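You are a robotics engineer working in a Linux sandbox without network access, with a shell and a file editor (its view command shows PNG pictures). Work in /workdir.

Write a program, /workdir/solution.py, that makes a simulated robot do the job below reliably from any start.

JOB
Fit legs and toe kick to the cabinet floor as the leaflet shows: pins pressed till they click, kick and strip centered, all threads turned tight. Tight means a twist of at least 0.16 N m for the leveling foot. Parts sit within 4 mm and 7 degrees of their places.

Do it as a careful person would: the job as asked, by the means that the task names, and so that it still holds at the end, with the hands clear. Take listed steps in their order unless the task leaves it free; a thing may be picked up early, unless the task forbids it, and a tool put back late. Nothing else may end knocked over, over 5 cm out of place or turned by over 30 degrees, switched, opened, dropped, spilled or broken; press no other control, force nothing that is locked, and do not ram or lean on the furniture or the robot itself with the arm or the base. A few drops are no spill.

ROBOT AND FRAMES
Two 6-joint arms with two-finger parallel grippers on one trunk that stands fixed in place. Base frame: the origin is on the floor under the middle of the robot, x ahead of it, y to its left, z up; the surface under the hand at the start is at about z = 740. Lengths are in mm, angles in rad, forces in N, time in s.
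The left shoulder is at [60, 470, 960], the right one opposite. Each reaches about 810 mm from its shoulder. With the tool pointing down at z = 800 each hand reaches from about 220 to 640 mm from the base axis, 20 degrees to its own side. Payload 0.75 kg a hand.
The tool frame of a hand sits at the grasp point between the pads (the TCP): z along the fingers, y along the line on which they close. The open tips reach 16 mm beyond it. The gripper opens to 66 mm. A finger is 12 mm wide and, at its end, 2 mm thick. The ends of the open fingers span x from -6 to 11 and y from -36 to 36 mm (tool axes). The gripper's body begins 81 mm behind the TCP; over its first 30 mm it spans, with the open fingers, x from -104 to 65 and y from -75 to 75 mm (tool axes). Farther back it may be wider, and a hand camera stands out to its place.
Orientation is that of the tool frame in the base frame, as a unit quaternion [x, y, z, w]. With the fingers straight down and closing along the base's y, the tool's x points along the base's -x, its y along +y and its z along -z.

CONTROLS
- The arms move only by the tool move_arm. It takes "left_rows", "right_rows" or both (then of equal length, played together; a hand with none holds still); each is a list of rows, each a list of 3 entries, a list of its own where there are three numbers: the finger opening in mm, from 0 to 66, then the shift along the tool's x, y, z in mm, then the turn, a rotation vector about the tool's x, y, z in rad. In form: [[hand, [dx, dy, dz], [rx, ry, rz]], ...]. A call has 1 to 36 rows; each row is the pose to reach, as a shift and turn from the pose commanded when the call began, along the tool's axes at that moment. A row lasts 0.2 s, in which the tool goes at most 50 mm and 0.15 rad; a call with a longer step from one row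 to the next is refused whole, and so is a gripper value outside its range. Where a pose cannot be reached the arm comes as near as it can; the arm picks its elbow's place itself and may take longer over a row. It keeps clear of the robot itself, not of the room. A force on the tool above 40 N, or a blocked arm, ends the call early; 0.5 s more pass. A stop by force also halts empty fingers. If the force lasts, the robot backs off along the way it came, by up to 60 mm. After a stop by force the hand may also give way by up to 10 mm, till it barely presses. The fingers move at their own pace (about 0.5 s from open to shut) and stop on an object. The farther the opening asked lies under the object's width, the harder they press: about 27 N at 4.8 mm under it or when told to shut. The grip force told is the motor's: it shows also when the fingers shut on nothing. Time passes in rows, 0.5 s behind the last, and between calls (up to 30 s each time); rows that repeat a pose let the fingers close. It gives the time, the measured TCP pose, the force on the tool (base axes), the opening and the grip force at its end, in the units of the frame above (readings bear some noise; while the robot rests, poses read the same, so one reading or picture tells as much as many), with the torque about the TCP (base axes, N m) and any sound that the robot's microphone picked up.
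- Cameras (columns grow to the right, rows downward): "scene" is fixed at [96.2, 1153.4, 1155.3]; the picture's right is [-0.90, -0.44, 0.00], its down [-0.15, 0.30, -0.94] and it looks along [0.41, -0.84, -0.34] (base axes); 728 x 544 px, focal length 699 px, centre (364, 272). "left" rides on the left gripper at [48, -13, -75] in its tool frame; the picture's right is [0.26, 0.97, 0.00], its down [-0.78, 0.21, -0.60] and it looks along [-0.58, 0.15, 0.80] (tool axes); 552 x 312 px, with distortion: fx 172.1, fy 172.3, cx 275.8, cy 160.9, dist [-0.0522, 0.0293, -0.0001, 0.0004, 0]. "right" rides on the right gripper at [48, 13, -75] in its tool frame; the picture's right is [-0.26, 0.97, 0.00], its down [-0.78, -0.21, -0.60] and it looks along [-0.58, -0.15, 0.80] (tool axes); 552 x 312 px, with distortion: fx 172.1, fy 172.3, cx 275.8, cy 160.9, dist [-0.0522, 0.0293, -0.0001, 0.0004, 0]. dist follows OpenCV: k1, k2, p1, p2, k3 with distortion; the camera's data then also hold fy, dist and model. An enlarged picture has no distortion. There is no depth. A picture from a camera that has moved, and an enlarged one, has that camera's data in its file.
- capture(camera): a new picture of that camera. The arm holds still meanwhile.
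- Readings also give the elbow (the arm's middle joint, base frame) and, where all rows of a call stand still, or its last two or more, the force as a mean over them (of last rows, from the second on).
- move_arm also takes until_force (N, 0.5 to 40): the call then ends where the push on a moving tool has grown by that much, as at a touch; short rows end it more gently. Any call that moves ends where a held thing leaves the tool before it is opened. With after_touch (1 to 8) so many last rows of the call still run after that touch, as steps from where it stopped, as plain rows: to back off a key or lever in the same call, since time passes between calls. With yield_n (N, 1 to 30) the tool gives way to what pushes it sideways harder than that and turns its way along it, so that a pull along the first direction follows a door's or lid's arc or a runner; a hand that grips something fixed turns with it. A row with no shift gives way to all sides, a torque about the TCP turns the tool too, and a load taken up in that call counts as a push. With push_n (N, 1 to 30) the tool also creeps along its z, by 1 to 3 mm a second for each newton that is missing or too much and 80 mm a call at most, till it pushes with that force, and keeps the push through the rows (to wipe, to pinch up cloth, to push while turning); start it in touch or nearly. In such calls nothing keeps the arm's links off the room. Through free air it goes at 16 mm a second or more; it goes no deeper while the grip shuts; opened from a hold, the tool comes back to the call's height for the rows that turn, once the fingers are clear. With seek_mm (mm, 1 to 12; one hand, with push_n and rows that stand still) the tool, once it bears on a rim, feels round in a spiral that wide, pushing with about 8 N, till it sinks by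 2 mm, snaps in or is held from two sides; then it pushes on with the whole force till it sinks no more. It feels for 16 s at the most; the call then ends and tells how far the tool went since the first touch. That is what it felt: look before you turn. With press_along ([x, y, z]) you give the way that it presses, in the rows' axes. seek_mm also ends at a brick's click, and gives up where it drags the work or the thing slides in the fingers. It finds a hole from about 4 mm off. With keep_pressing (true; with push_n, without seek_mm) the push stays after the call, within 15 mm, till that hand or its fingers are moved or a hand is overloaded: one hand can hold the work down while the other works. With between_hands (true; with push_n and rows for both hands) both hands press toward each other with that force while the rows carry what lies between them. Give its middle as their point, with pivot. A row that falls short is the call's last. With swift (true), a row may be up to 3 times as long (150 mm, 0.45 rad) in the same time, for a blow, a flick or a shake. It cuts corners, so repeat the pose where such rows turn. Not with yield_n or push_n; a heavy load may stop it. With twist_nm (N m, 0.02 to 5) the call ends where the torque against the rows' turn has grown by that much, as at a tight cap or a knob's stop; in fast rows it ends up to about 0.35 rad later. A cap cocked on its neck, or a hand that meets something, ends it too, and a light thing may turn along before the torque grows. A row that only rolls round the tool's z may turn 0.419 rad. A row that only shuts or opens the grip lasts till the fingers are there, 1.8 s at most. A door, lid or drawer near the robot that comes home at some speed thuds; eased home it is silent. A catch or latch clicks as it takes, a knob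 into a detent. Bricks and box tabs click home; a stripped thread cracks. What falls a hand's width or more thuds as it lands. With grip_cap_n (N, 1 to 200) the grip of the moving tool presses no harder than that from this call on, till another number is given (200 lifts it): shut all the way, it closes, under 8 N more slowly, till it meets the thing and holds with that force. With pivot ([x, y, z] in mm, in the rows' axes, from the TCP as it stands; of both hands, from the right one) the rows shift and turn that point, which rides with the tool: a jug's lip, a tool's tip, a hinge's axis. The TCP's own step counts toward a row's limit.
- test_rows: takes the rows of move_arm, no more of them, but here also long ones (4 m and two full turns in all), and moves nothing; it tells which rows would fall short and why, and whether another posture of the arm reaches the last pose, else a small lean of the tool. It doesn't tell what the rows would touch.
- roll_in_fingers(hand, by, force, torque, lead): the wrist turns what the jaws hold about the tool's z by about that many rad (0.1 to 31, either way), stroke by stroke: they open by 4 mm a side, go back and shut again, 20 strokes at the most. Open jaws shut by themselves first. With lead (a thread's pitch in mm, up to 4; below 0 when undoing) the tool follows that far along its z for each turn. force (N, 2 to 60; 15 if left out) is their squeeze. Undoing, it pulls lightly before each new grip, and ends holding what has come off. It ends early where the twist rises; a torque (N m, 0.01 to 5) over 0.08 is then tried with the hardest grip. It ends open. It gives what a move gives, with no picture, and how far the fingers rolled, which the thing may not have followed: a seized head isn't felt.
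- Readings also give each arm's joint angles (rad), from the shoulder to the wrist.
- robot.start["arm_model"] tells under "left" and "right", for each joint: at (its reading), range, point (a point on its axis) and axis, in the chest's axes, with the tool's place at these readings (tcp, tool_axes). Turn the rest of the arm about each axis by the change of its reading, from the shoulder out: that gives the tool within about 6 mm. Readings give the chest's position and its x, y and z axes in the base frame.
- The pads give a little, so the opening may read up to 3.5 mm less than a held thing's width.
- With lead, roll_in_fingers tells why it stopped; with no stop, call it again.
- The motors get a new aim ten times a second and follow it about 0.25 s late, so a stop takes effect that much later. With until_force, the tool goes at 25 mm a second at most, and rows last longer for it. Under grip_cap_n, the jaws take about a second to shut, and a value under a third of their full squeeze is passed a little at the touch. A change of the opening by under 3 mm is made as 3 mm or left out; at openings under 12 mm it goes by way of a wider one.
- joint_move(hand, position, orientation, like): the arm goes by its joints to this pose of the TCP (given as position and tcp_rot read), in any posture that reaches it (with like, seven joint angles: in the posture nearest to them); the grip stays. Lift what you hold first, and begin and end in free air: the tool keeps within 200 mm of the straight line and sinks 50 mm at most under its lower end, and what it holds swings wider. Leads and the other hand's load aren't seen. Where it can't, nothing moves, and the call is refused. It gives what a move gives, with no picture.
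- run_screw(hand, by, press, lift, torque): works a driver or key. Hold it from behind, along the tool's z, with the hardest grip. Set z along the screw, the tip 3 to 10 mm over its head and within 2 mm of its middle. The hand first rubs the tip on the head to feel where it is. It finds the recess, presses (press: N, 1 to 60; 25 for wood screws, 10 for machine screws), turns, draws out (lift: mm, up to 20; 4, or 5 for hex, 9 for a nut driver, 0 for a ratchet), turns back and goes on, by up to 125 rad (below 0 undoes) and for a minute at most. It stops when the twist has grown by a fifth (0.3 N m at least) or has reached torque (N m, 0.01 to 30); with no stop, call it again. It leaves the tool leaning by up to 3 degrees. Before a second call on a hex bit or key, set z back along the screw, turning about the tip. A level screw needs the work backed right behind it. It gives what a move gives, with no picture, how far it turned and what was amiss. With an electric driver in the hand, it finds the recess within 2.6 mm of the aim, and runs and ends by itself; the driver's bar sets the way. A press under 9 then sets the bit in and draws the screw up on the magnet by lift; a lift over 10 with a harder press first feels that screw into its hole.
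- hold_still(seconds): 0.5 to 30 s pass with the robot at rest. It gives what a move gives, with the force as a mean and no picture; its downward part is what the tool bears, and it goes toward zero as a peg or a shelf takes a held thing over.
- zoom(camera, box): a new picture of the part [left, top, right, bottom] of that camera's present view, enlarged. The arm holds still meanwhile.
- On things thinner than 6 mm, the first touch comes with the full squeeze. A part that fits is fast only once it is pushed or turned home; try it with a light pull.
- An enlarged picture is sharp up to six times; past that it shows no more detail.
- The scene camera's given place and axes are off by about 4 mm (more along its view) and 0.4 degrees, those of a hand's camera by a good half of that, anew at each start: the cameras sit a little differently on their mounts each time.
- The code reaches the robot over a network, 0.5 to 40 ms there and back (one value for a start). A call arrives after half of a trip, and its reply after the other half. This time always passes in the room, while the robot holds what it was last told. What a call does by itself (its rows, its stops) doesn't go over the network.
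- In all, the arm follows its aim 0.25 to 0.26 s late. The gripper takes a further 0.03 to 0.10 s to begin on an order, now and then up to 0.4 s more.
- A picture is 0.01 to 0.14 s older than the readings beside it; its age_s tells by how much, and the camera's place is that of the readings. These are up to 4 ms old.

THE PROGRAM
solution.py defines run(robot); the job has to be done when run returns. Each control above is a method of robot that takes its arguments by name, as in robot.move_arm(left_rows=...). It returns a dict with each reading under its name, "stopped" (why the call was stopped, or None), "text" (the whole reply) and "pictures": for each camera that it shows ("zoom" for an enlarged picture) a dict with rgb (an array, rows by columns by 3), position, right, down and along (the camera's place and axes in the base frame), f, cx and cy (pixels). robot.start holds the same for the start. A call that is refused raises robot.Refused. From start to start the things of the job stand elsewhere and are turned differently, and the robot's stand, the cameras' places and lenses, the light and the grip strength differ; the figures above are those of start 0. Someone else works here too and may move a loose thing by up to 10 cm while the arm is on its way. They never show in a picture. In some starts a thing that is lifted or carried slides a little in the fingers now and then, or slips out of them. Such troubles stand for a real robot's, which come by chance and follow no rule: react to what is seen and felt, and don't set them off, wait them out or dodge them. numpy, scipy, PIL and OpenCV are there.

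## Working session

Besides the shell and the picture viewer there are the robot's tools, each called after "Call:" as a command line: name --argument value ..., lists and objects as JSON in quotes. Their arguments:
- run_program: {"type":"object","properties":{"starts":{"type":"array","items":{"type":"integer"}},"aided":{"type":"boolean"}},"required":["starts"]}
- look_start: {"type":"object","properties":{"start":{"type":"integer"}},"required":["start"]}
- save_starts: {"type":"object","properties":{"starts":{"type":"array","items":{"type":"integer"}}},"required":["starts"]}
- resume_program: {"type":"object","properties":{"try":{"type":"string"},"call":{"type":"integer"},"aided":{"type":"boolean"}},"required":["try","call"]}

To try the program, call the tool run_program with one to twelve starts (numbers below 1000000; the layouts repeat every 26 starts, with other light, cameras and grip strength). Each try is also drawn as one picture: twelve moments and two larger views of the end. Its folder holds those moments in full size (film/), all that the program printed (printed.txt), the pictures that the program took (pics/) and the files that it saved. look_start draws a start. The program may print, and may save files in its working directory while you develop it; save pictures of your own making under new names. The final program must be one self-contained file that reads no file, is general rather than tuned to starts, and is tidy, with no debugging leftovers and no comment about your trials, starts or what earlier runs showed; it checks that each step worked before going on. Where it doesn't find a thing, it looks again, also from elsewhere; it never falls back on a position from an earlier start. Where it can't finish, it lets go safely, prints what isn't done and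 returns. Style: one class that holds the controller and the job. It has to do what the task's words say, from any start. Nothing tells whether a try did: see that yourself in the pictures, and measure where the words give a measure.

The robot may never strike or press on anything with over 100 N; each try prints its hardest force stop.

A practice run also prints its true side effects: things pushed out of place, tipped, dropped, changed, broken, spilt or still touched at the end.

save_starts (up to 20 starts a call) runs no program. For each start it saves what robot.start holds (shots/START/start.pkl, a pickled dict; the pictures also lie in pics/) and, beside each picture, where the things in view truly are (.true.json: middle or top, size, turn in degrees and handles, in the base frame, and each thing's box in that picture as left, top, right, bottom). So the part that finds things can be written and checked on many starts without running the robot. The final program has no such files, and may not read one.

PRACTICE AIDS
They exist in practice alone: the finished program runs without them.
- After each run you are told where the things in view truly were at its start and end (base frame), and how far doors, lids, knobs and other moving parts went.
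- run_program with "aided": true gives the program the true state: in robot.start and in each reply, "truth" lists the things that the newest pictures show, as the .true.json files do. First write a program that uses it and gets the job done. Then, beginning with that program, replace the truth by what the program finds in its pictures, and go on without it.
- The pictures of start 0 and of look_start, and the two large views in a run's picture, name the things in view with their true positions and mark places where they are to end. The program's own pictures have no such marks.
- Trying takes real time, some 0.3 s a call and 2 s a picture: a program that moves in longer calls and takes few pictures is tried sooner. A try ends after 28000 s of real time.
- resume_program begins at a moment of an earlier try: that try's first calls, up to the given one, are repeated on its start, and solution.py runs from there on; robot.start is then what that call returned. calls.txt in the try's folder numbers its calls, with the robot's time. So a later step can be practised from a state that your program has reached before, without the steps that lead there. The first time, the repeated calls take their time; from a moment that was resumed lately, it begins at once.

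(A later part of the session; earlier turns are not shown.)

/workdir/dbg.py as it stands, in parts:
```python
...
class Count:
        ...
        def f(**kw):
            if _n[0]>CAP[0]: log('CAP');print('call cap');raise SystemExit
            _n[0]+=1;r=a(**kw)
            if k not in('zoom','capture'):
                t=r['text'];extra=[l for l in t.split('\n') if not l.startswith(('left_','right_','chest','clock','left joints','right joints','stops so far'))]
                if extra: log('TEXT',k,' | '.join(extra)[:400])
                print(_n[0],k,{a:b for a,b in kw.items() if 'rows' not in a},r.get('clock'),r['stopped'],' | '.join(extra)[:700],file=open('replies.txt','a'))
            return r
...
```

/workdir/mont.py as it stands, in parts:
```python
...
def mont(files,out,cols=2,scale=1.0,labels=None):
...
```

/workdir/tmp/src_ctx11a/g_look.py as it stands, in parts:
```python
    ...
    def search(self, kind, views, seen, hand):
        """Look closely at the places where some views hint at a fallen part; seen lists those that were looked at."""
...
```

Call:
run_program --starts '[8,9,10,11,13,14,15,16,17,20]'

```text
start 8: the program ran to its end; ended at 619 s after 309 calls; force stops 0; side effects: none; picture: runs/042_start8/film.png
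truly, at the start (base frame, mm): cabinet floor panel middle [345.0, 148.0, 749.0], turned -89.0 degrees; leg socket middle [381.0, 500.0, 757.0], turned -177.0 degrees; square leg middle [704.0, -114.0, 791.0], turned -178.0 degrees; leg socket middle [284.0, 452.0, 757.0], turned -92.0 degrees; square leg middle [247.0, -95.0, 791.0], turned -75.0 degrees; leg socket middle [351.0, 414.0, 757.0], turned 98.0 degrees; square leg middle [262.0, -249.0, 791.0], turned -124.0 degrees; leg socket middle [672.0, 401.0, 757.0], turned -110.0 degrees; square leg middle [434.0, -190.0, 791.0], turned 90.0 degrees; toe kick clip middle [586.0, 440.0, 754.0], turned 175.0 degrees; toe kick clip middle [371.0, 698.0, 754.0], turned -75.0 degrees; toe kick middle [580.0, 141.0, 786.0], turned -87.0 degrees; sealing strip middle [513.0, 169.0, 748.0], turned -92.0 degrees; locking pin middle [296.0, 613.0, 748.0], turned 97.0 degrees; leveling foot middle [481.0, -123.0, 752.0], turned -145.0 degrees; locking pin middle [499.0, 641.0, 748.0], turned -133.0 degrees
truly, at the end (base frame, mm): cabinet floor panel middle [345.0, 148.0, 749.0], turned -89.0 degrees; leg socket middle [350.0, 67.0, 775.0], turned 105.0 degrees; square leg middle [704.0, -114.0, 791.0], turned -178.0 degrees; leg socket middle [284.0, 452.0, 757.0], turned -92.0 degrees; square leg middle [435.0, 396.0, 791.0], turned 135.0 degrees; leg socket middle [351.0, 414.0, 757.0], turned 98.0 degrees; square leg middle [262.0, -249.0, 791.0], turned -124.0 degrees; leg socket middle [672.0, 401.0, 757.0], turned -110.0 degrees; square leg middle [434.0, -190.0, 791.0], turned 90.0 degrees; toe kick clip middle [510.0, 423.0, 754.0], turned -15.0 degrees; toe kick clip middle [371.0, 698.0, 754.0], turned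 -75.0 degrees; toe kick middle [580.0, 141.0, 786.0], turned -87.0 degrees; sealing strip middle [447.0, 150.0, 767.0], turned -91.0 degrees; locking pin middle [406.0, 243.0, 766.0], turned -30.0 degrees; leveling foot middle [481.0, -123.0, 752.0], turned -145.0 degrees; locking pin middle [499.0, 641.0, 748.0], turned -133.0 degrees
strip FAIL6 no hand can bring a strip; clip ok 11; foot ok 17; socket ok 18; pin ok 33; leg ok 33

start 9: the program ran to its end; ended at 515 s after 246 calls; force stops 0; side effects: none; picture: runs/042_start9/film.png
truly, at the start (base frame, mm): cabinet floor panel middle [403.0, 156.0, 749.0], turned -89.0 degrees; leg socket middle [305.0, 434.0, 757.0], turned -15.0 degrees; square leg middle [558.0, -119.0, 791.0], turned -73.0 degrees; leg socket middle [324.0, 732.0, 757.0], turned -77.0 degrees; square leg middle [537.0, -301.0, 791.0], turned -61.0 degrees; leg socket middle [663.0, 492.0, 757.0], turned 25.0 degrees; square leg middle [374.0, -107.0, 791.0], turned 158.0 degrees; leg socket middle [497.0, 501.0, 757.0], turned 0.0 degrees; square leg middle [586.0, -51.0, 791.0], turned 122.0 degrees; toe kick clip middle [401.0, 517.0, 754.0], turned 110.0 degrees; toe kick clip middle [542.0, 687.0, 754.0], turned -15.0 degrees; toe kick middle [659.0, 150.0, 786.0], turned -97.0 degrees; sealing strip middle [571.0, 181.0, 748.0], turned -87.0 degrees; locking pin middle [317.0, 629.0, 748.0], turned 178.0 degrees; leveling foot middle [406.0, -310.0, 752.0], turned 83.0 degrees; locking pin middle [293.0, 574.0, 748.0], turned 133.0 degrees
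truly, at the end (base frame, mm): cabinet floor panel middle [403.0, 156.0, 749.0], turned -89.0 degrees; leg socket middle [305.0, 434.0, 757.0], turned -15.0 degrees; square leg middle [522.0, -127.0, 791.0], turned -75.0 degrees; leg socket middle [533.0, 491.0, 770.0], turned -162.0 degrees; square leg middle [537.0, -301.0, 791.0], turned -61.0 degrees; leg socket middle [663.0, 492.0, 757.0], turned 25.0 degrees; square leg middle [374.0, -107.0, 791.0], turned 158.0 degrees; leg socket middle [497.0, 501.0, 757.0], turned 0.0 degrees; square leg middle [586.0, -51.0, 791.0], turned 122.0 degrees; toe kick clip middle [401.0, 517.0, 754.0], turned 110.0 degrees; toe kick clip middle [576.0, 399.0, 754.0], turned -166.0 degrees; toe kick middle [659.0, 150.0, 786.0], turned -97.0 degrees; sealing strip middle [555.0, 169.0, 749.0], turned -86.0 degrees; locking pin middle [299.0, -99.0, 748.0], turned 29.0 degrees; leveling foot middle [357.0, 100.0, 770.0], turned 47.0 degrees; locking pin middle [293.0, 574.0, 748.0], turned 133.0 degrees
strip FAIL6 no hand can bring a strip; foot ok 18; socket ok 18; pin ok 17; leg ok 27; clip ok 12

start 10: the program ran to its end; ended at 567 s after 256 calls; force stops 0; side effects: none; picture: runs/042_start10/film.png
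truly, at the start (base frame, mm): cabinet floor panel middle [397.0, 163.0, 749.0], turned -90.0 degrees; leg socket middle [333.0, 425.0, 757.0], turned 168.0 degrees; square leg middle [510.0, -100.0, 791.0], turned 0.0 degrees; leg socket middle [309.0, 523.0, 757.0], turned 19.0 degrees; square leg middle [476.0, -230.0, 791.0], turned 113.0 degrees; leg socket middle [500.0, 422.0, 757.0], turned 24.0 degrees; square leg middle [377.0, -200.0, 791.0], turned -120.0 degrees; leg socket middle [450.0, 712.0, 757.0], turned 73.0 degrees; square leg middle [323.0, -273.0, 791.0], turned 68.0 degrees; toe kick clip middle [679.0, 446.0, 754.0], turned 156.0 degrees; toe kick clip middle [618.0, 634.0, 754.0], turned -146.0 degrees; toe kick middle [611.0, 174.0, 786.0], turned -97.0 degrees; sealing strip middle [685.0, 197.0, 748.0], turned 88.0 degrees; locking pin middle [435.0, 563.0, 748.0], turned -157.0 degrees; leveling foot middle [308.0, -84.0, 752.0], turned 158.0 degrees; locking pin middle [618.0, 466.0, 748.0], turned -122.0 degrees
truly, at the end (base frame, mm): cabinet floor panel middle [397.0, 163.0, 749.0], turned -90.0 degrees; leg socket middle [333.0, 425.0, 757.0], turned 168.0 degrees; square leg middle [575.0, 323.0, 791.0], turned 75.0 degrees; leg socket middle [309.0, 523.0, 757.0], turned 19.0 degrees; square leg middle [476.0, -230.0, 791.0], turned 113.0 degrees; leg socket middle [500.0, 422.0, 757.0], turned 24.0 degrees; square leg middle [377.0, -200.0, 791.0], turned -120.0 degrees; leg socket middle [329.0, 305.0, 775.0], turned -77.0 degrees; square leg middle [323.0, -273.0, 791.0], turned 68.0 degrees; toe kick clip middle [676.0, 454.0, 754.0], turned 148.0 degrees; toe kick clip middle [329.0, 18.0, 772.0], turned -153.0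 degrees; toe kick middle [611.0, 174.0, 786.0], turned -97.0 degrees; sealing strip middle [685.0, 197.0, 748.0], turned 88.0 degrees; locking pin middle [435.0, 563.0, 748.0], turned -157.0 degrees; leveling foot middle [277.0, -100.0, 752.0], turned 98.0 degrees; locking pin middle [356.0, 167.0, 766.0], turned -45.0 degrees
strip FAIL6 no hand can bring a strip; socket ok 17; pin ok 31; leg ok 17; clip ok 33; foot ok 22

start 11: the program ran to its end; ended at 852 s after 338 calls; force stops 0; side effects: none; picture: runs/042_start11/film.png
truly, at the start (base frame, mm): cabinet floor panel middle [407.0, 183.0, 749.0], turned -92.0 degrees; leg socket middle [395.0, 464.0, 757.0], turned 4.0 degrees; square leg middle [359.0, -105.0, 791.0], turned 34.0 degrees; leg socket middle [345.0, 713.0, 757.0], turned -56.0 degrees; square leg middle [506.0, -72.0, 791.0], turned 132.0 degrees; leg socket middle [430.0, 735.0, 757.0], turned 97.0 degrees; square leg middle [447.0, -109.0, 791.0], turned -39.0 degrees; leg socket middle [605.0, 675.0, 757.0], turned 103.0 degrees; square leg middle [320.0, -163.0, 791.0], turned 9.0 degrees; toe kick clip middle [596.0, 408.0, 754.0], turned -19.0 degrees; toe kick clip middle [531.0, 530.0, 754.0], turned 117.0 degrees; toe kick middle [659.0, 194.0, 786.0], turned -88.0 degrees; sealing strip middle [604.0, 141.0, 748.0], turned 90.0 degrees; locking pin middle [435.0, 562.0, 748.0], turned -133.0 degrees; leveling foot middle [531.0, -210.0, 752.0], turned -47.0 degrees; locking pin middle [277.0, 424.0, 748.0], turned -173.0 degrees
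truly, at the end (base frame, mm): cabinet floor panel middle [407.0, 183.0, 749.0], turned -92.0 degrees; leg socket middle [395.0, 464.0, 757.0], turned 4.0 degrees; square leg middle [374.0, -75.0, 791.0], turned 151.0 degrees; leg socket middle [345.0, 713.0, 757.0], turned -56.0 degrees; square leg middle [506.0, -72.0, 791.0], turned 132.0 degrees; leg socket middle [430.0, 735.0, 757.0], turned 97.0 degrees; square leg middle [447.0, -109.0, 791.0], turned -39.0 degrees; leg socket middle [605.0, 675.0, 757.0], turned 103.0 degrees; square leg middle [320.0, -163.0, 791.0], turned 9.0 degrees; toe kick clip middle [599.0, 409.0, 754.0], turned -16.0 degrees; toe kick clip middle [272.0, -80.0, 753.0], turned 136.0 degrees; toe kick middle [659.0, 194.0, 786.0], turned -88.0 degrees; sealing strip middle [573.0, 152.0, 748.0], turned 90.0 degrees; locking pin middle [435.0, 562.0, 748.0], turned -133.0 degrees; leveling foot middle [531.0, -210.0, 752.0], turned -47.0 degrees; locking pin middle [277.0, 424.0, 748.0], turned -173.0 degrees
strip ok 12; leg ok 35; clip ok 159

start 13: the program ran to its end; ended at 871 s after 305 calls; force stops 0; side effects: none; picture: runs/042_start13/film.png
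truly, at the start (base frame, mm): cabinet floor panel middle [338.0, 35.0, 749.0], turned -90.0 degrees; leg socket middle [309.0, 310.0, 757.0], turned -41.0 degrees; square leg middle [347.0, -209.0, 791.0], turned -162.0 degrees; leg socket middle [424.0, 559.0, 757.0], turned 33.0 degrees; square leg middle [402.0, -193.0, 791.0], turned -69.0 degrees; leg socket middle [438.0, 283.0, 757.0], turned -1.0 degrees; square leg middle [430.0, -302.0, 791.0], turned -47.0 degrees; leg socket middle [595.0, 343.0, 757.0], turned 84.0 degrees; square leg middle [638.0, -139.0, 791.0], turned -100.0 degrees; toe kick clip middle [655.0, 89.0, 754.0], turned 179.0 degrees; toe kick clip middle [470.0, 393.0, 754.0], turned -176.0 degrees; toe kick middle [590.0, 42.0, 786.0], turned -90.0 degrees; sealing strip middle [503.0, 49.0, 748.0], turned -93.0 degrees; locking pin middle [255.0, 471.0, 748.0], turned 24.0 degrees; leveling foot middle [360.0, -388.0, 752.0], turned 84.0 degrees; locking pin middle [351.0, 589.0, 748.0], turned 67.0 degrees
truly, at the end (base frame, mm): cabinet floor panel middle [338.0, 35.0, 749.0], turned -90.0 degrees; leg socket middle [309.0, 310.0, 757.0], turned -41.0 degrees; square leg middle [347.0, -209.0, 791.0], turned -162.0 degrees; leg socket middle [424.0, 559.0, 757.0], turned 33.0 degrees; square leg middle [402.0, -193.0, 791.0], turned -69.0 degrees; leg socket middle [437.0, 321.0, 757.0], turned -12.0 degrees; square leg middle [430.0, -302.0, 791.0], turned -47.0 degrees; leg socket middle [595.0, 343.0, 757.0], turned 84.0 degrees; square leg middle [638.0, -139.0, 791.0], turned -100.0 degrees; toe kick clip middle [655.0, 89.0, 754.0], turned 179.0 degrees; toe kick clip middle [432.0, 278.0, 753.0], turned 81.0 degrees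; toe kick middle [590.0, 42.0, 786.0], turned -90.0 degrees; sealing strip middle [528.0, 55.0, 748.0], turned -90.0 degrees; locking pin middle [255.0, 471.0, 748.0], turned 24.0 degrees; leveling foot middle [360.0, -388.0, 752.0], turned 84.0 degrees; locking pin middle [351.0, 589.0, 748.0], turned 67.0 degrees
strip ok 13; clip FAIL a clip was not found; foot ok 17

start 14: the program ran to its end; ended at 532 s after 243 calls; force stops 0; side effects: none; picture: runs/042_start14/film.png
truly, at the start (base frame, mm): cabinet floor panel middle [419.0, 79.0, 749.0], turned -87.0 degrees; leg socket middle [315.0, 352.0, 757.0], turned 24.0 degrees; square leg middle [491.0, -255.0, 791.0], turned 29.0 degrees; leg socket middle [299.0, 457.0, 757.0], turned -1.0 degrees; square leg middle [375.0, -243.0, 791.0], turned -15.0 degrees; leg socket middle [585.0, 386.0, 757.0], turned -76.0 degrees; square leg middle [444.0, -178.0, 791.0], turned -34.0 degrees; leg socket middle [503.0, 344.0, 757.0], turned -118.0 degrees; square leg middle [400.0, -318.0, 791.0], turned -121.0 degrees; toe kick clip middle [743.0, 366.0, 754.0], turned -138.0 degrees; toe kick clip middle [639.0, 512.0, 754.0], turned -89.0 degrees; toe kick middle [686.0, 69.0, 786.0], turned -81.0 degrees; sealing strip middle [586.0, 116.0, 748.0], turned -87.0 degrees; locking pin middle [420.0, 461.0, 748.0], turned 78.0 degrees; leveling foot middle [480.0, -360.0, 752.0], turned 113.0 degrees; locking pin middle [517.0, 596.0, 748.0], turned -72.0 degrees
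truly, at the end (base frame, mm): cabinet floor panel middle [419.0, 79.0, 749.0], turned -87.0 degrees; leg socket middle [315.0, 352.0, 757.0], turned 24.0 degrees; square leg middle [354.0, -159.0, 759.0], turned -178.0 degrees; leg socket middle [299.0, 457.0, 757.0], turned -1.0 degrees; square leg middle [375.0, -243.0, 791.0], turned -15.0 degrees; leg socket middle [585.0, 386.0, 757.0], turned -76.0 degrees; square leg middle [444.0, -178.0, 791.0], turned -34.0 degrees; leg socket middle [599.0, 607.0, 757.0], turned 105.0 degrees; square leg middle [400.0, -318.0, 791.0], turned -121.0 degrees; toe kick clip middle [743.0, 366.0, 754.0], turned -138.0 degrees; toe kick clip middle [554.0, -172.0, 754.0], turned -135.0 degrees; toe kick middle [686.0, 69.0, 786.0], turned -81.0 degrees; sealing strip middle [586.0, 116.0, 748.0], turned -87.0 degrees; locking pin middle [420.0, 461.0, 748.0], turned 78.0 degrees; leveling foot middle [480.0, -360.0, 752.0], turned 113.0 degrees; locking pin middle [504.0, 381.0, 748.0], turned 160.0 degrees
foot ok 17; socket ok 17; pin ok 11; leg ok 48; clip ok 19

start 15: the program ran to its end; ended at 865 s after 331 calls; force stops 0; side effects: leg clip1 on the floor; leg clip0 is still touched; picture: runs/042_start15/film.png
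truly, at the start (base frame, mm): cabinet floor panel middle [405.0, 209.0, 749.0], turned -93.0 degrees; leg socket middle [363.0, 720.0, 757.0], turned -163.0 degrees; square leg middle [552.0, -210.0, 791.0], turned 79.0 degrees; leg socket middle [604.0, 663.0, 757.0], turned 18.0 degrees; square leg middle [497.0, -45.0, 791.0], turned 100.0 degrees; leg socket middle [309.0, 523.0, 757.0], turned 3.0 degrees; square leg middle [320.0, -83.0, 791.0], turned -139.0 degrees; leg socket middle [602.0, 551.0, 757.0], turned 123.0 degrees; square leg middle [333.0, -332.0, 791.0], turned 135.0 degrees; toe kick clip middle [667.0, 367.0, 754.0], turned -9.0 degrees; toe kick clip middle [583.0, 451.0, 754.0], turned -166.0 degrees; toe kick middle [647.0, 125.0, 786.0], turned -92.0 degrees; sealing strip middle [579.0, 187.0, 748.0], turned -91.0 degrees; locking pin middle [511.0, 515.0, 748.0], turned 122.0 degrees; leveling foot middle [398.0, -114.0, 752.0], turned 5.0 degrees; locking pin middle [444.0, 572.0, 748.0], turned -115.0 degrees
truly, at the end (base frame, mm): cabinet floor panel middle [405.0, 209.0, 749.0], turned -93.0 degrees; leg socket middle [363.0, 720.0, 757.0], turned -163.0 degrees; square leg middle [611.0, -259.0, 754.0], turned -23.0 degrees; leg socket middle [418.0, 476.0, 757.0], turned -94.0 degrees; square leg middle [497.0, -45.0, 791.0], turned 100.0 degrees; leg socket middle [309.0, 523.0, 757.0], turned 3.0 degrees; square leg middle [341.0, 160.0, 772.0], turned 25.0 degrees; leg socket middle [611.0, 548.0, 757.0], turned 125.0 degrees; square leg middle [333.0, -332.0, 791.0], turned 135.0 degrees; toe kick clip middle [692.0, 363.0, 754.0], turned -14.0 degrees; toe kick clip middle [901.0, 129.0, 13.0], turned -43.0 degrees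; toe kick middle [626.0, 257.0, 758.0], turned -95.0 degrees; sealing strip middle [569.0, 193.0, 748.0], turned -95.0 degrees; locking pin middle [323.0, 74.0, 766.0], turned 147.0 degrees; leveling foot middle [398.0, -114.0, 752.0], turned 5.0 degrees; locking pin middle [444.0, 572.0, 748.0], turned -115.0 degrees
call cap
strip FAIL6 no hand can bring a strip; socket ok 17; pin ok 25; leg ok 17

start 16: the program ran to its end; ended at 619 s after 276 calls; force stops 0; side effects: none; picture: runs/042_start16/film.png
truly, at the start (base frame, mm): cabinet floor panel middle [399.0, 140.0, 749.0], turned -88.0 degrees; leg socket middle [356.0, 402.0, 757.0], turned -45.0 degrees; square leg middle [278.0, -89.0, 791.0], turned -170.0 degrees; leg socket middle [335.0, 488.0, 757.0], turned 10.0 degrees; square leg middle [485.0, -393.0, 791.0], turned 2.0 degrees; leg socket middle [514.0, 675.0, 757.0], turned -25.0 degrees; square leg middle [569.0, -340.0, 791.0], turned -58.0 degrees; leg socket middle [779.0, 323.0, 757.0], turned 20.0 degrees; square leg middle [531.0, -230.0, 791.0], turned 140.0 degrees; toe kick clip middle [552.0, 461.0, 754.0], turned 97.0 degrees; toe kick clip middle [651.0, 548.0, 754.0], turned 87.0 degrees; toe kick middle [637.0, 58.0, 786.0], turned -96.0 degrees; sealing strip middle [577.0, 174.0, 748.0], turned -89.0 degrees; locking pin middle [416.0, 494.0, 748.0], turned -83.0 degrees; leveling foot middle [466.0, -130.0, 752.0], turned -60.0 degrees; locking pin middle [692.0, 359.0, 748.0], turned -160.0 degrees
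truly, at the end (base frame, mm): cabinet floor panel middle [399.0, 140.0, 749.0], turned -88.0 degrees; leg socket middle [356.0, 402.0, 757.0], turned -45.0 degrees; square leg middle [278.0, -89.0, 791.0], turned -170.0 degrees; leg socket middle [335.0, 488.0, 757.0], turned 10.0 degrees; square leg middle [485.0, -393.0, 791.0], turned 2.0 degrees; leg socket middle [552.0, 427.0, 757.0], turned 75.0 degrees; square leg middle [478.0, -299.0, 791.0], turned 120.0 degrees; leg socket middle [779.0, 323.0, 757.0], turned 20.0 degrees; square leg middle [531.0, -230.0, 791.0], turned 140.0 degrees; toe kick clip middle [581.0, 227.0, 754.0], turned -44.0 degrees; toe kick clip middle [651.0, 548.0, 754.0], turned 87.0 degrees; toe kick middle [637.0, 58.0, 786.0], turned -96.0 degrees; sealing strip middle [536.0, 166.0, 749.0], turned -88.0 degrees; locking pin middle [416.0, 494.0, 748.0], turned -83.0 degrees; leveling foot middle [410.0, -102.0, 752.0], turned 54.0 degrees; locking pin middle [384.0, 0.0, 766.0], turned -49.0 degrees
strip FAIL6 no hand can bring a strip; pin ok 24; leg ok 17; clip ok 19; foot ok 55; socket ok 35

start 17: the program ran to its end; ended at 458 s after 229 calls; force stops 0; side effects: none; picture: runs/042_start17/film.png
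truly, at the start (base frame, mm): cabinet floor panel middle [411.0, 80.0, 749.0], turned -93.0 degrees; leg socket middle [329.0, 366.0, 757.0], turned 4.0 degrees; square leg middle [675.0, -138.0, 791.0], turned -1.0 degrees; leg socket middle [320.0, 612.0, 757.0], turned 24.0 degrees; square leg middle [283.0, -148.0, 791.0], turned 89.0 degrees; leg socket middle [566.0, 623.0, 757.0], turned -33.0 degrees; square leg middle [450.0, -217.0, 791.0], turned 122.0 degrees; leg socket middle [577.0, 342.0, 757.0], turned -161.0 degrees; square leg middle [524.0, -245.0, 791.0], turned 90.0 degrees; toe kick clip middle [720.0, 409.0, 754.0], turned -118.0 degrees; toe kick clip middle [440.0, 393.0, 754.0], turned -163.0 degrees; toe kick middle [675.0, 125.0, 786.0], turned -80.0 degrees; sealing strip middle [585.0, 102.0, 748.0], turned -89.0 degrees; locking pin middle [506.0, 395.0, 748.0], turned 20.0 degrees; leveling foot middle [312.0, -212.0, 752.0], turned -157.0 degrees; locking pin middle [626.0, 521.0, 748.0], turned -159.0 degrees
truly, at the end (base frame, mm): cabinet floor panel middle [413.0, 79.0, 749.0], turned -94.0 degrees; leg socket middle [329.0, 366.0, 757.0], turned 4.0 degrees; square leg middle [675.0, -138.0, 791.0], turned -1.0 degrees; leg socket middle [320.0, 612.0, 757.0], turned 24.0 degrees; square leg middle [271.0, -148.0, 791.0], turned 165.0 degrees; leg socket middle [566.0, 623.0, 757.0], turned -33.0 degrees; square leg middle [450.0, -217.0, 791.0], turned 122.0 degrees; leg socket middle [538.0, 154.0, 771.0], turned 177.0 degrees; square leg middle [524.0, -245.0, 791.0], turned 90.0 degrees; toe kick clip middle [720.0, 409.0, 754.0], turned -118.0 degrees; toe kick clip middle [435.0, 317.0, 754.0], turned -149.0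 degrees; toe kick middle [675.0, 125.0, 786.0], turned -80.0 degrees; sealing strip middle [586.0, 102.0, 748.0], turned -89.0 degrees; locking pin middle [330.0, 203.0, 766.0], turned 162.0 degrees; leveling foot middle [312.0, -212.0, 752.0], turned -157.0 degrees; locking pin middle [626.0, 521.0, 748.0], turned -159.0 degrees
leg ok 31; clip ok 11; foot ok 19; socket ok 17; pin ok 38

start 20: the program ran to its end; ended at 1083 s after 331 calls; force stops 0; side effects: none; picture: runs/042_start20/film.png
truly, at the start (base frame, mm): cabinet floor panel middle [413.0, 187.0, 749.0], turned -88.0 degrees; leg socket middle [473.0, 424.0, 757.0], turned 3.0 degrees; square leg middle [499.0, -322.0, 791.0], turned 87.0 degrees; leg socket middle [337.0, 453.0, 757.0], turned -127.0 degrees; square leg middle [503.0, -47.0, 791.0], turned 20.0 degrees; leg socket middle [384.0, 538.0, 757.0], turned -175.0 degrees; square leg middle [416.0, -113.0, 791.0], turned -62.0 degrees; leg socket middle [681.0, 436.0, 757.0], turned -2.0 degrees; square leg middle [362.0, -284.0, 791.0], turned 102.0 degrees; toe kick clip middle [593.0, 450.0, 754.0], turned -88.0 degrees; toe kick clip middle [558.0, 540.0, 754.0], turned -98.0 degrees; toe kick middle [682.0, 200.0, 786.0], turned -87.0 degrees; sealing strip middle [589.0, 115.0, 748.0], turned -85.0 degrees; locking pin middle [593.0, 613.0, 748.0], turned 35.0 degrees; leveling foot middle [350.0, -57.0, 752.0], turned 57.0 degrees; locking pin middle [427.0, 695.0, 748.0], turned -74.0 degrees
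truly, at the end (base frame, mm): cabinet floor panel middle [413.0, 187.0, 749.0], turned -88.0 degrees; leg socket middle [485.0, 109.0, 775.0], turned 82.0 degrees; square leg middle [499.0, -322.0, 791.0], turned 87.0 degrees; leg socket middle [337.0, 453.0, 757.0], turned -127.0 degrees; square leg middle [503.0, -47.0, 791.0], turned 20.0 degrees; leg socket middle [384.0, 538.0, 757.0], turned -175.0 degrees; square leg middle [416.0, -113.0, 791.0], turned -62.0 degrees; leg socket middle [681.0, 436.0, 757.0], turned -2.0 degrees; square leg middle [362.0, -284.0, 791.0], turned 102.0 degrees; toe kick clip middle [593.0, 450.0, 754.0], turned -88.0 degrees; toe kick clip middle [558.0, 540.0, 754.0], turned -98.0 degrees; toe kick middle [682.0, 200.0, 786.0], turned -87.0 degrees; sealing strip middle [589.0, 115.0, 748.0], turned -85.0 degrees; locking pin middle [593.0, 613.0, 748.0], turned 35.0 degrees; leveling foot middle [350.0, -57.0, 752.0], turned 57.0 degrees; locking pin middle [427.0, 695.0, 748.0], turned -74.0 degrees
call cap
```

```bash
cd /workdir; for s in 8 9 10 15 16; do echo "== $s"; awk '/STEP strip/{f=1} /STATE stripend/{f=0} f' runs/042_start$s/log.txt | grep -v "settle\|STATE\|TEXT" | cut -c1-200 | head -16; done
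```

```text
== 8
[ 548 #78] STEP strip
[ 548 #78] PICK strip [508. 171. 748.] left cost 0.62 last True tilt 0 13 swing [0. 0. 0.] w 19.2 to [434. 152. 869.]
[ 585 #88] DROPPED strip [441.4 153.9 892.6]
[ 585 #88] RECOVER [('left', 0.0, True), ('right', 0.0, False)]
[ 604 #92] rediscover strip [430.3 159.6 767.7]
[ 605 #92] MAKE ROOM strip
[ 606 #92] DOUBT strip [430.3 159.6 767.7]
[ 606 #92] TROUBLE RuntimeError('no hand can bring a strip to its place') make_room:2211
[ 606 #92] FAIL RuntimeError('no hand can bring a strip to its place')
[ 606 #92] RECOVER [('left', 0.0, False), ('right', 0.0, False)]
[ 625 #96] rediscover strip [430.3 157.9 768.8]
[ 626 #96] MAKE ROOM strip
[ 626 #96] DOUBT strip [430.3 157.9 768.8]
[ 626 #96] TROUBLE RuntimeError('no hand can bring a strip to its place') make_room:2211
[ 626 #96] FAIL RuntimeError('no hand can bring a strip to its place')
[ 626 #96] RECOVER [('left', 0.0, False), ('right', 0.0, False)]
== 9
[   0 #0] STEP strip
[   1 #0] PICK strip [572. 183. 748.] left cost 0.81 last True tilt 10 16 swing [-0.  0. -0.] w 19.2 to [498. 161. 869.]
[  53 #13] DROPPED strip [502.8 162.7 893. ]
[  53 #13] RECOVER [('left', 0.0, True), ('right', 66.0, False)]
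[  75 #17] rediscover strip [555.6 171.7 749.4]
[  75 #17] MAKE ROOM strip
[  75 #17] DOUBT strip [555.6 171.7 749.4]
[  75 #17] TROUBLE RuntimeError('no hand can bring a strip to its place') make_room:2211
[  75 #17] FAIL RuntimeError('no hand can bring a strip to its place')
[  75 #17] RECOVER [('left', 0.0, False), ('right', 66.0, False)]
[ 100 #21] rediscover strip [556.  171.9 748.6]
[ 100 #21] MAKE ROOM strip
[ 100 #21] DOUBT strip [556.  171.9 748.6]
[ 100 #21] TROUBLE RuntimeError('no hand can bring a strip to its place') make_room:2211
[ 100 #21] FAIL RuntimeError('no hand can bring a strip to its place')
[ 100 #21] RECOVER [('left', 0.0, False), ('right', 66.0, False)]
== 10
[   0 #0] STEP strip
[   1 #0] MAKE ROOM strip
[   2 #0] DOUBT strip [683.8 199.3 748. ]
[   2 #0] TROUBLE RuntimeError('no hand can bring a strip to its place') make_room:2211
[   2 #0] FAIL RuntimeError('no hand can bring a strip to its place')
[   2 #0] RECOVER [('left', 66.1, False), ('right', 66.1, False)]
[  38 #7] rediscover strip [683.4 199.6 746.7]
[  42 #7] MAKE ROOM strip
[  43 #7] DOUBT strip [683.4 199.6 746.7]
[  43 #7] TROUBLE RuntimeError('no hand can bring a strip to its place') make_room:2211
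[  43 #7] FAIL RuntimeError('no hand can bring a strip to its place')
[  43 #7] RECOVER [('left', 0.0, False), ('right', 66.1, False)]
[  74 #11] rediscover strip [683.2 199.3 746.7]
[  76 #11] MAKE ROOM strip
[  76 #11] DOUBT strip [683.2 199.3 746.7]
[  76 #11] TROUBLE RuntimeError('no hand can bring a strip to its place') make_room:2211
== 15
[   0 #0] STEP strip
[   1 #0] PICK strip [580. 187. 748.] left cost 1.74 last True tilt 0 13 swing [0. 0. 0.] w 19.2 to [500. 205. 869.]
[  55 #13] DROPPED strip [507.4 204.  894.1]
[  55 #13] RECOVER [('left', 0.0, True), ('right', 65.9, False)]
[  76 #17] rediscover strip [569.6 191.6 745.5]
[  77 #17] MAKE ROOM strip
[  77 #17] DOUBT strip [569.6 191.6 745.5]
[  77 #17] TROUBLE RuntimeError('no hand can bring a strip to its place') make_room:2211
[  77 #17] FAIL RuntimeError('no hand can bring a strip to its place')
[  77 #17] RECOVER [('left', 0.0, False), ('right', 65.9, False)]
[ 103 #21] rediscover strip [572.5 200.6 736. ]
[ 103 #21] MAKE ROOM strip
[ 103 #21] DOUBT strip [572.5 200.6 736. ]
[ 103 #21] TROUBLE RuntimeError('no hand can bring a strip to its place') make_room:2211
[ 103 #21] FAIL RuntimeError('no hand can bring a strip to its place')
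[ 103 #21] RECOVER [('left', 0.0, False), ('right', 65.9, False)]
== 16
[   0 #0] STEP strip
[   0 #0] PICK strip [573. 173. 748.] left cost 1.7 last True tilt 0 13 swing [0. 0. 0.] w 19.2 to [488. 143. 869.]
[  51 #13] DROPPED strip [520.1 152.  849.9]
[  51 #13] RECOVER [('left', 0.0, True), ('right', 66.1, False)]
[  72 #17] rediscover strip [530.8 164.1 750.1]
[  72 #17] MAKE ROOM strip
[  73 #17] DOUBT strip [530.8 164.1 750.1]
[  73 #17] TROUBLE RuntimeError('no hand can bring a strip to its place') make_room:2211
[  73 #17] FAIL RuntimeError('no hand can bring a strip to its place')
[  73 #17] RECOVER [('left', 0.0, False), ('right', 66.1, False)]
[  97 #21] rediscover strip [532.8 163.8 749. ]
[  97 #21] MAKE ROOM strip
[  97 #21] DOUBT strip [532.8 163.8 749. ]
[  97 #21] TROUBLE RuntimeError('no hand can bring a strip to its place') make_room:2211
[  97 #21] FAIL RuntimeError('no hand can bring a strip to its place')
[  97 #21] RECOVER [('left', 0.0, False), ('right', 66.1, False)]
```

```bash
cd /workdir && for s in 20 13; do echo "== $s"; grep -v "settle\|STATE\|TEXT\|RECOVER\|follow_panel\|  ->" runs/042_start$s/log.txt | cut -c1-170 | head -42; done
```

```text
== 20
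[   0 #0] STEP socket
[   1 #0] PICK socket [478. 426. 758.] left cost 0.46 last True tilt 10 10 swing [ 0. -0. -0.] w 36.9 to [479.  40. 758.]
[  68 #13] DROPPED socket [481.7  40.6 812.1]
[ 231 #23] SEARCH 0.54 120.52 [491.3 109.5 775.7] [ 0.1 -0.   1. ]
[ 550 #40] SEARCH 0.53 106.71 [490.7 109.5 775.7] [ 0.1 -0.   1. ]
[ 550 #40] rediscover socket [491.3 109.5 775.7]
[ 551 #40] PICK socket [491. 109. 776.] left cost 0.28 last True tilt 7 10 swing [0. 0. 0.] w 36.9 to [479.  40. 758.]
[ 588 #44] DOUBT socket [491.3 109.5 775.7]
[ 753 #54] SEARCH 0.47 87.93 [489.2 109.7 777.4] [ 0. -0.  1.]
[ 936 #66] SEARCH 0.0 0.0
[1243 #102] SEARCH 0.0 0.0
[1546 #133] SEARCH 0.4 35.62 [ 525.2 -466.8  765.2] [-0.  -1.  -0.2]
[1546 #133] rediscover socket [489.2 109.7 777.4]
[1546 #133] PICK socket [489. 110. 777.] left cost 0.31 last True tilt 9 10 swing [ 0. -0.  0.] w 36.9 to [479.  40. 758.]
[1581 #137] DOUBT socket [489.2 109.7 777.4]
[1733 #147] SEARCH 0.44 43.82 [489.6 111.2 776.5] [ 0.  0. -1.]
[1884 #159] SEARCH 0.34 6.04 [672.1 181.2 767.6] [ 0.   0.4 -0.9]
[2139 #195] SEARCH 0.0 0.0
[2383 #226] SEARCH 0.46 71.34 [ 537.2 -466.5  758.4] [ 0.  0. -1.]
[2383 #226] rediscover socket [708.8  49.1 757.5]
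[2383 #226] MAKE ROOM socket
[2384 #226] DOUBT socket [708.8  49.1 757.5]
[2384 #226] TROUBLE RuntimeError('no hand can bring a socket to its place') make_room:2211
[2384 #226] FAIL RuntimeError('no hand can bring a socket to its place')
[2561 #243] SEARCH 0.51 11.46 [747.9  24.6 766.1] [-0.2 -0.8 -0.6]
[2768 #258] SEARCH 0.45 51.08 [489.2 109.7 775.2] [-0.  0. -1.]
[2768 #258] rediscover socket [747.9  24.6 766.1]
[2769 #258] MAKE ROOM socket
[2769 #258] DOUBT socket [747.9  24.6 766.1]
[2769 #258] TROUBLE RuntimeError('no hand can bring a socket to its place') make_room:2211
[2769 #258] FAIL RuntimeError('no hand can bring a socket to its place')
[2968 #273] SEARCH 0.38 9.9 [702.4  32.6 784.6] [ 1.  0. -0.]
[3185 #286] SEARCH 0.0 0.0
[3401 #319] SEARCH 0.46 53.34 [488.5 109.7 773.3] [ 0.  0. -1.]
[3455 #331] CAP
== 13
[   0 #0] STEP strip
[   1 #0] PICK strip [504.  45. 748.] left cost 3.06 last True tilt 0 13 swing [0. 0. 0.] w 19.2 to [432.  32. 869.]
[  61 #15] DROPPED strip [453.2  34.2 871.1]
[  82 #19] rediscover strip [482.4  43.4 747.8]
[  84 #19] PICK strip [482.  43. 748.] left cost 5.22 last True tilt 7 14 swing [ 4. -0.  0.] w 19.2 to [432.  32. 869.]
[ 139 #29] ASIDE strip
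[ 165 #35] STEP clip
[ 165 #35] PICK clip [473. 389. 754.] left cost 0.26 last True tilt 5 5 swing [ 0.  0. -0.] w 37.0 to [394. 182. 784.]
[ 208 #45] DROPPED clip [400.7 197.8 859. ]
[ 571 #59] SEARCH 0.41 36.9 [424.2 329.4 769.7] [-0.  1. -0.]
[ 824 #75] SEARCH 0.0 0.0
[1139 #111] SEARCH 0.0 0.0
[1287 #134] SEARCH 0.0 0.0
[1287 #134] rediscover clip [437.7 323.2 754. ]
[1289 #134] PICK clip [438. 323. 754.] left cost 4.0 last False tilt 0 0 swing [0. 0. 0.] w 31.4 to [268. -13. 758.]
[1365 #138] DOUBT clip [437.7 323.2 754. ]
[1619 #152] SEARCH 0.46 52.52 [435.5 316.1 760.7] [-0.  0.  1.]
[1824 #168] SEARCH 0.34 5.98 [423.4 329.6 771.1] [-0.  1. -0.]
[1824 #168] rediscover clip [437.  318.8 754. ]
[1824 #168] PICK clip [437. 319. 754.] left cost 4.0 last False tilt 0 0 swing [0. 0. 0.] w 31.4 to [268. -13. 758.]
[1850 #171] DOUBT clip [437.  318.8 754. ]
[2048 #185] SEARCH 0.41 58.86 [420.1 308.6 755.3] [ 0.   0.1 -1. ]
[2233 #201] SEARCH 0.36 5.43 [423.7 326.1 776.7] [ 0.2 -1.   0.2]
[2464 #233] SEARCH 0.33 4.77 [774.6 231.3 764.1] [-0.8 -0.2  0.6]
[2621 #256] SEARCH 0.0 0.0
[2621 #256] FAIL RuntimeError('a clip was not found')
[2622 #256] STEP foot
[2622 #256] PICK foot [ 522. -279.  752.] right cost 3.0 last False tilt 0 0 swing [0. 0. 0.] w 46.0 to [275. -25. 758.]
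[2732 #270] PICK foot [277. -24. 770.] left cost 0.0 last True tilt 0 0 swing [0. 0. 0.] w 46.0 to [394. 182. 852.]
[2784 #281] DROPPED foot [391.3 167.4 872.3]
[2901 #291] SEARCH 0.84 64.18 [372.6 132.6 771. ] [-0. -0.  1.]
[2901 #291] rediscover foot [372.6 132.6 771. ]
[2901 #291] PICK foot [373. 133. 771.] left cost 0.0 last True tilt 0 0 swing [0. 0. 0.] w 46.0 to [394. 182. 852.]
[2937 #299] ASIDE foot
```

```bash
cd /workdir && for s in 15 11; do echo "== $s"; awk '/STEP (leg|clip)/{f=1} f' runs/042_start$s/log.txt | grep -v "settle\|STATE\|RECOVER\|follow_panel\|  ->" | cut -c1-170 | head -60; done
```

```text
== 15
[ 799 #111] STEP leg
[ 800 #111] PICK leg [322. -82. 791.] left cost 0.6 last True tilt 10 10 swing [-0. -0.  0.] w 28.0 to [332. 366. 762.]
[ 845 #121] DROPPED leg [410.5 211.2 808.3]
[ 968 #131] SEARCH 0.77 57.13 [342.3 163.3 770.5] [-1.  0. -0.]
[ 968 #131] rediscover leg [342.3 163.3 770.5]
[ 972 #131] PICK leg [342. 163. 771.] left cost 11.96 last True tilt 35 55 swing [-0. -0. -0.] w 28.0 to [331. 366. 762.]
[1014 #139] ASIDE leg
[1034 #145] STEP clip
[1035 #145] PICK clip [584. 451. 754.] left cost 0.0 last True tilt 0 0 swing [0. 0. 0.] w 37.0 to [453.  58. 784.]
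[1071 #155] DROPPED clip [586.1 351.5 799.7]
[1265 #165] SEARCH 0.75 186.22 [566.5 410.8 763.7] [-1.   0.2  0. ]
[1265 #165] rediscover clip [566.5 410.8 763.7]
[1283 #165] PICK clip [566. 411. 764.] left cost 14.87 last False tilt 11 0 swing [0. 0. 0.] w 28.0 to [485. 117. 776.]
[1374 #178] PICK clip [479.  99. 776.] right cost 9.71 last False tilt 55 35 swing [ 0. -0.  0.] w 31.4 to [287. -43. 740.]
[1424 #189] DOUBT clip [479.2  99.1 775.6]
[1702 #206] SEARCH 0.38 31.3 [569.6 280.1 785.8] [-0.   1.  -0.2]
[1975 #224] SEARCH 0.0 0.0
[2281 #261] SEARCH 0.41 33.73 [573.5 337.3 788.5] [-0.3  0.9 -0.1]
[2607 #292] SEARCH 0.0 0.0
[2607 #292] rediscover clip [768.  331.9 754. ]
[2610 #292] MAKE ROOM clip
[2611 #292] PICK kick [646. 125. 786.] left cost 9.26 last True tilt 24 20 swing [-14.   0.  -0.] w 12.0 to [575. 250. 740.]
[2739 #310] MAKE ROOM clip
[2739 #310] DOUBT clip [768.  331.9 754. ]
[2739 #310] TROUBLE RuntimeError('no hand can bring a clip to its place') make_room:2211
[2739 #310] FAIL RuntimeError('no hand can bring a clip to its place')
[3002 #325] SEARCH 0.59 116.37 [693.7 362.5 751.6] [-0. -0.  1.]
[3002 #325] rediscover clip [693.7 362.5 751.6]
[3002 #325] PICK clip [694. 363. 752.] left cost 5.82 last False tilt 20 20 swing [-0.  0. -0.] w 31.4 to [265. -40. 740.]
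[3039 #326] TEXT move_arm heard: thud, thud, thud
[3054 #331] CAP
== 11
[ 637 #107] STEP leg
[ 639 #107] PICK leg [ 361. -104.  791.] left cost 1.79 last True tilt 20 20 swing [ 0.  0. -0.] w 28.0 to [333. 338. 762.]
[ 673 #118] DROPPED leg [398.8 -31.5 769.9]
[ 798 #129] SEARCH 0.7 129.21 [333.1 -35.9 761.3] [-1.  -0.1  0.2]
[ 798 #129] rediscover leg [333.1 -35.9 761.3]
[ 799 #129] PICK leg [333. -36. 761.] left cost 7.52 last True tilt 26 55 swing [ 0. -0.  0.] w 28.0 to [333. 338. 762.]
[ 834 #133] DOUBT leg [333.1 -35.9 761.3]
[ 960 #144] SEARCH 0.59 115.6 [391.5 -92.9 752. ] [-1. -0. -0.]
[ 960 #144] rediscover leg [391.5 -92.9 752. ]
[ 963 #144] PICK leg [392. -93. 752.] left cost 10.89 last True tilt 36 55 swing [0. 0. 0.] w 28.0 to [333. 338. 762.]
[1011 #154] ASIDE leg
[1057 #161] STEP clip
[1058 #161] PICK clip [537. 529. 754.] left cost 1.88 last True tilt 5 5 swing [ 0. -0.  0.] w 37.0 to [473. 331. 784.]
[1119 #172] DROPPED clip [493.7 364.  850.9]
[1330 #182] SEARCH 0.64 137.16 [519.8 438.2 757. ] [ 1. -0. -0.]
[1330 #182] rediscover clip [519.8 438.2 757. ]
[1339 #182] PICK clip [520. 438. 757.] left cost 17.24 last False tilt 5 0 swing [-8.  6. -0.] w 28.0 to [364.  61. 776.]
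[1437 #196] PICK clip [348.  76. 776.] right cost 9.33 last False tilt 55 35 swing [0. 0. 0.] w 31.4 to [379.  63. 758.]
[1476 #207] DOUBT clip [350.7  76.1 776.4]
[1649 #219] SEARCH 0.67 159.36 [377.4  63.7 775. ] [ 1. -0.  0.]
[1649 #219] rediscover clip [377.4  63.7 775. ]
[1656 #219] PICK clip [377.  64. 775.] left cost 14.5 last False tilt 0 0 swing [ 0. -0. -0.] w 28.0 to [364.  61. 776.]
[1729 #232] PICK clip [350.  75. 776.] right cost 9.31 last False tilt 55 35 swing [0. 0. 0.] w 31.4 to [379.  63. 758.]
[1768 #243] DOUBT clip [352.1  74.4 776.2]
[1922 #256] SEARCH 0.75 213.88 [357.   49.6 774.8] [ 1. -0. -0.]
[1922 #256] rediscover clip [357.   49.6 774.8]
[1923 #256] PICK clip [357.  50. 775.] left cost 9.73 last False tilt 55 35 swing [ 0.  0. -0.] w 31.4 to [315.  60. 758.]
[1979 #267] DOUBT clip [354.9  49.5 775.7]
[2136 #279] SEARCH 0.76 226.87 [359.1  44.7 774.5] [ 1. -0. -0.]
[2136 #279] rediscover clip [359.1  44.7 774.5]
[2137 #279] PICK clip [359.  45. 775.] left cost 9.69 last False tilt 55 35 swing [0. 0. 0.] w 31.4 to [315.  60. 758.]
[2190 #290] DOUBT clip [357.   44.9 775.3]
[2386 #306] SEARCH 0.56 116.52 [364.2  42.3 774.4] [-1. -0. -0.]
[2386 #306] rediscover clip [364.2  42.3 774.4]
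[2388 #306] PICK clip [364.  42. 774.] left cost 13.26 last False tilt 55 35 swing [-8. -0. -0.] w 31.4 to [318.  62. 758.]
[2448 #317] TROUBLE RuntimeError('the clip does not lie in the fingers as it should') measure_held:1735 < sight_held:1741 < pick:1769
[2448 #317] FAIL RuntimeError('the clip does not lie in the fingers as it should')
[2448 #317] ASIDE clip
[2482 #323] PICK clip [377.  48. 772.] left cost 1.57 last True tilt 5 5 swing [0. 0. 0.] w 37.0 to [473. 331. 784.]
[2519 #332] ASIDE clip
```

```bash
cd /workdir && ls runs/042_start20/pics | grep -v json | head -30 | tr '\n' ' '; echo; ls runs/042_start11/pics | grep -v json | wc -l; cat mont.py; sed -n 36,46p runs/042_start20/calls.txt | cut -c1-160; sed -n 196,209p runs/042_start11/replies.txt | cut -c1-200 | head -3;  sed -n 196,209p runs/042_start11/calls.txt | cut -c1-160
```

```text
000_left.png 000_right.png 000_scene.png 007_zoom.png 012_zoom.png 018_zoom.png 020_zoom.png 023_zoom.png 026_zoom.png 028_zoom.png 031_zoom.png 033_zoom.png 035_zoom.png 038_zoom.png 041_zoom.png 043_zoom.png 047_zoom.png 049_zoom.png 054_zoom.png 057_zoom.png 059_zoom.png 061_zoom.png 064_zoom.png 066_zoom.png 069_zoom.png 071_zoom.png 073_zoom.png 075_zoom.png 078_zoom.png 080_zoom.png 
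107
import sys
from PIL import Image, ImageDraw
def mont(files,out,cols=2,scale=1.0,labels=None):
    ims=[Image.open(f).convert('RGB') if isinstance(f,str) else Image.fromarray(f) for f in files]
    ims=[i.resize((int(i.width*scale),int(i.height*scale)),Image.LANCZOS) for i in ims]
    w=max(i.width for i in ims);h=max(i.height for i in ims)
    rows=(len(ims)+cols-1)//cols
    M=Image.new('RGB',(w*cols,h*rows))
    for k,i in enumerate(ims):
        M.paste(i,((k%cols)*w,(k//cols)*h))
        ImageDraw.Draw(M).text(((k%cols)*w+3,(k//cols)*h+3),labels[k] if labels else (files[k][-28:] if isinstance(files[k],str) else str(k)),fill=(255,255,0))
    M.save(out)
if __name__=='__main__':
    mont(sys.argv[4:],sys.argv[1],int(sys.argv[2]),float(sys.argv[3]))
36 128.7 s move_arm
37 131.9 s move_arm
38 132.0 s zoom
39 134.2 s move_arm
40 134.2 s zoom
41 147.7 s move_arm
42 151.4 s move_arm
43 152.6 s move_arm
44 152.6 s zoom
45 156.5 s move_arm
46 156.5 s zoom
287 move_arm {'grip_cap_n': 200} 716.5 None 
288 move_arm {} 717.9 None 
289 move_arm {'grip_cap_n': 200} 719.0 None 
196 429.1 s move_arm
197 433.6 s move_arm
198 438.1 s move_arm
199 439.2 s move_arm
200 439.2 s zoom
201 440.6 s move_arm
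202 441.7 s move_arm
203 443.4 s move_arm
204 445.0 s move_arm
205 445.9 s move_arm
206 446.8 s move_arm
207 447.7 s move_arm
208 449.0 s move_arm
209 453.6 s move_arm
```

```bash
cd /workdir && cat > pz.py <<'EOF'
# python3 pz.py RUN call call ... : montage of the zoom pictures taken at (or last before) these calls
import sys,glob,re
from mont import mont
def pics(run):
    calls=[int(l.split()[0]) for l in open(f'runs/{run}/calls.txt') if re.search(r' (zoom|capture)',l)]
    files=[f for f in sorted(glob.glob(f'runs/{run}/pics/*.png'),key=lambda f:int(f.split('/')[-1].split('_')[0])) if not f.split('/')[-1].startswith('000')]
    return dict(zip(calls,files))
if __name__=='__main__':
    fs=[];ls=[]
    for a in sys.argv[1:]:
        if not a.isdigit(): P=pics(a);run=a;continue
        c=max(k for k in P if k<=int(a));fs.append(P[c]);ls.append(f'{run} #{c}')
    mont(fs,'tmp/m.jpg',3,1.0,ls)
EOF
python3 pz.py 042_start20 21 23 44 042_start13 57 59 138 042_start11 200 240 042_start15 182
```

```text
(no output)
```

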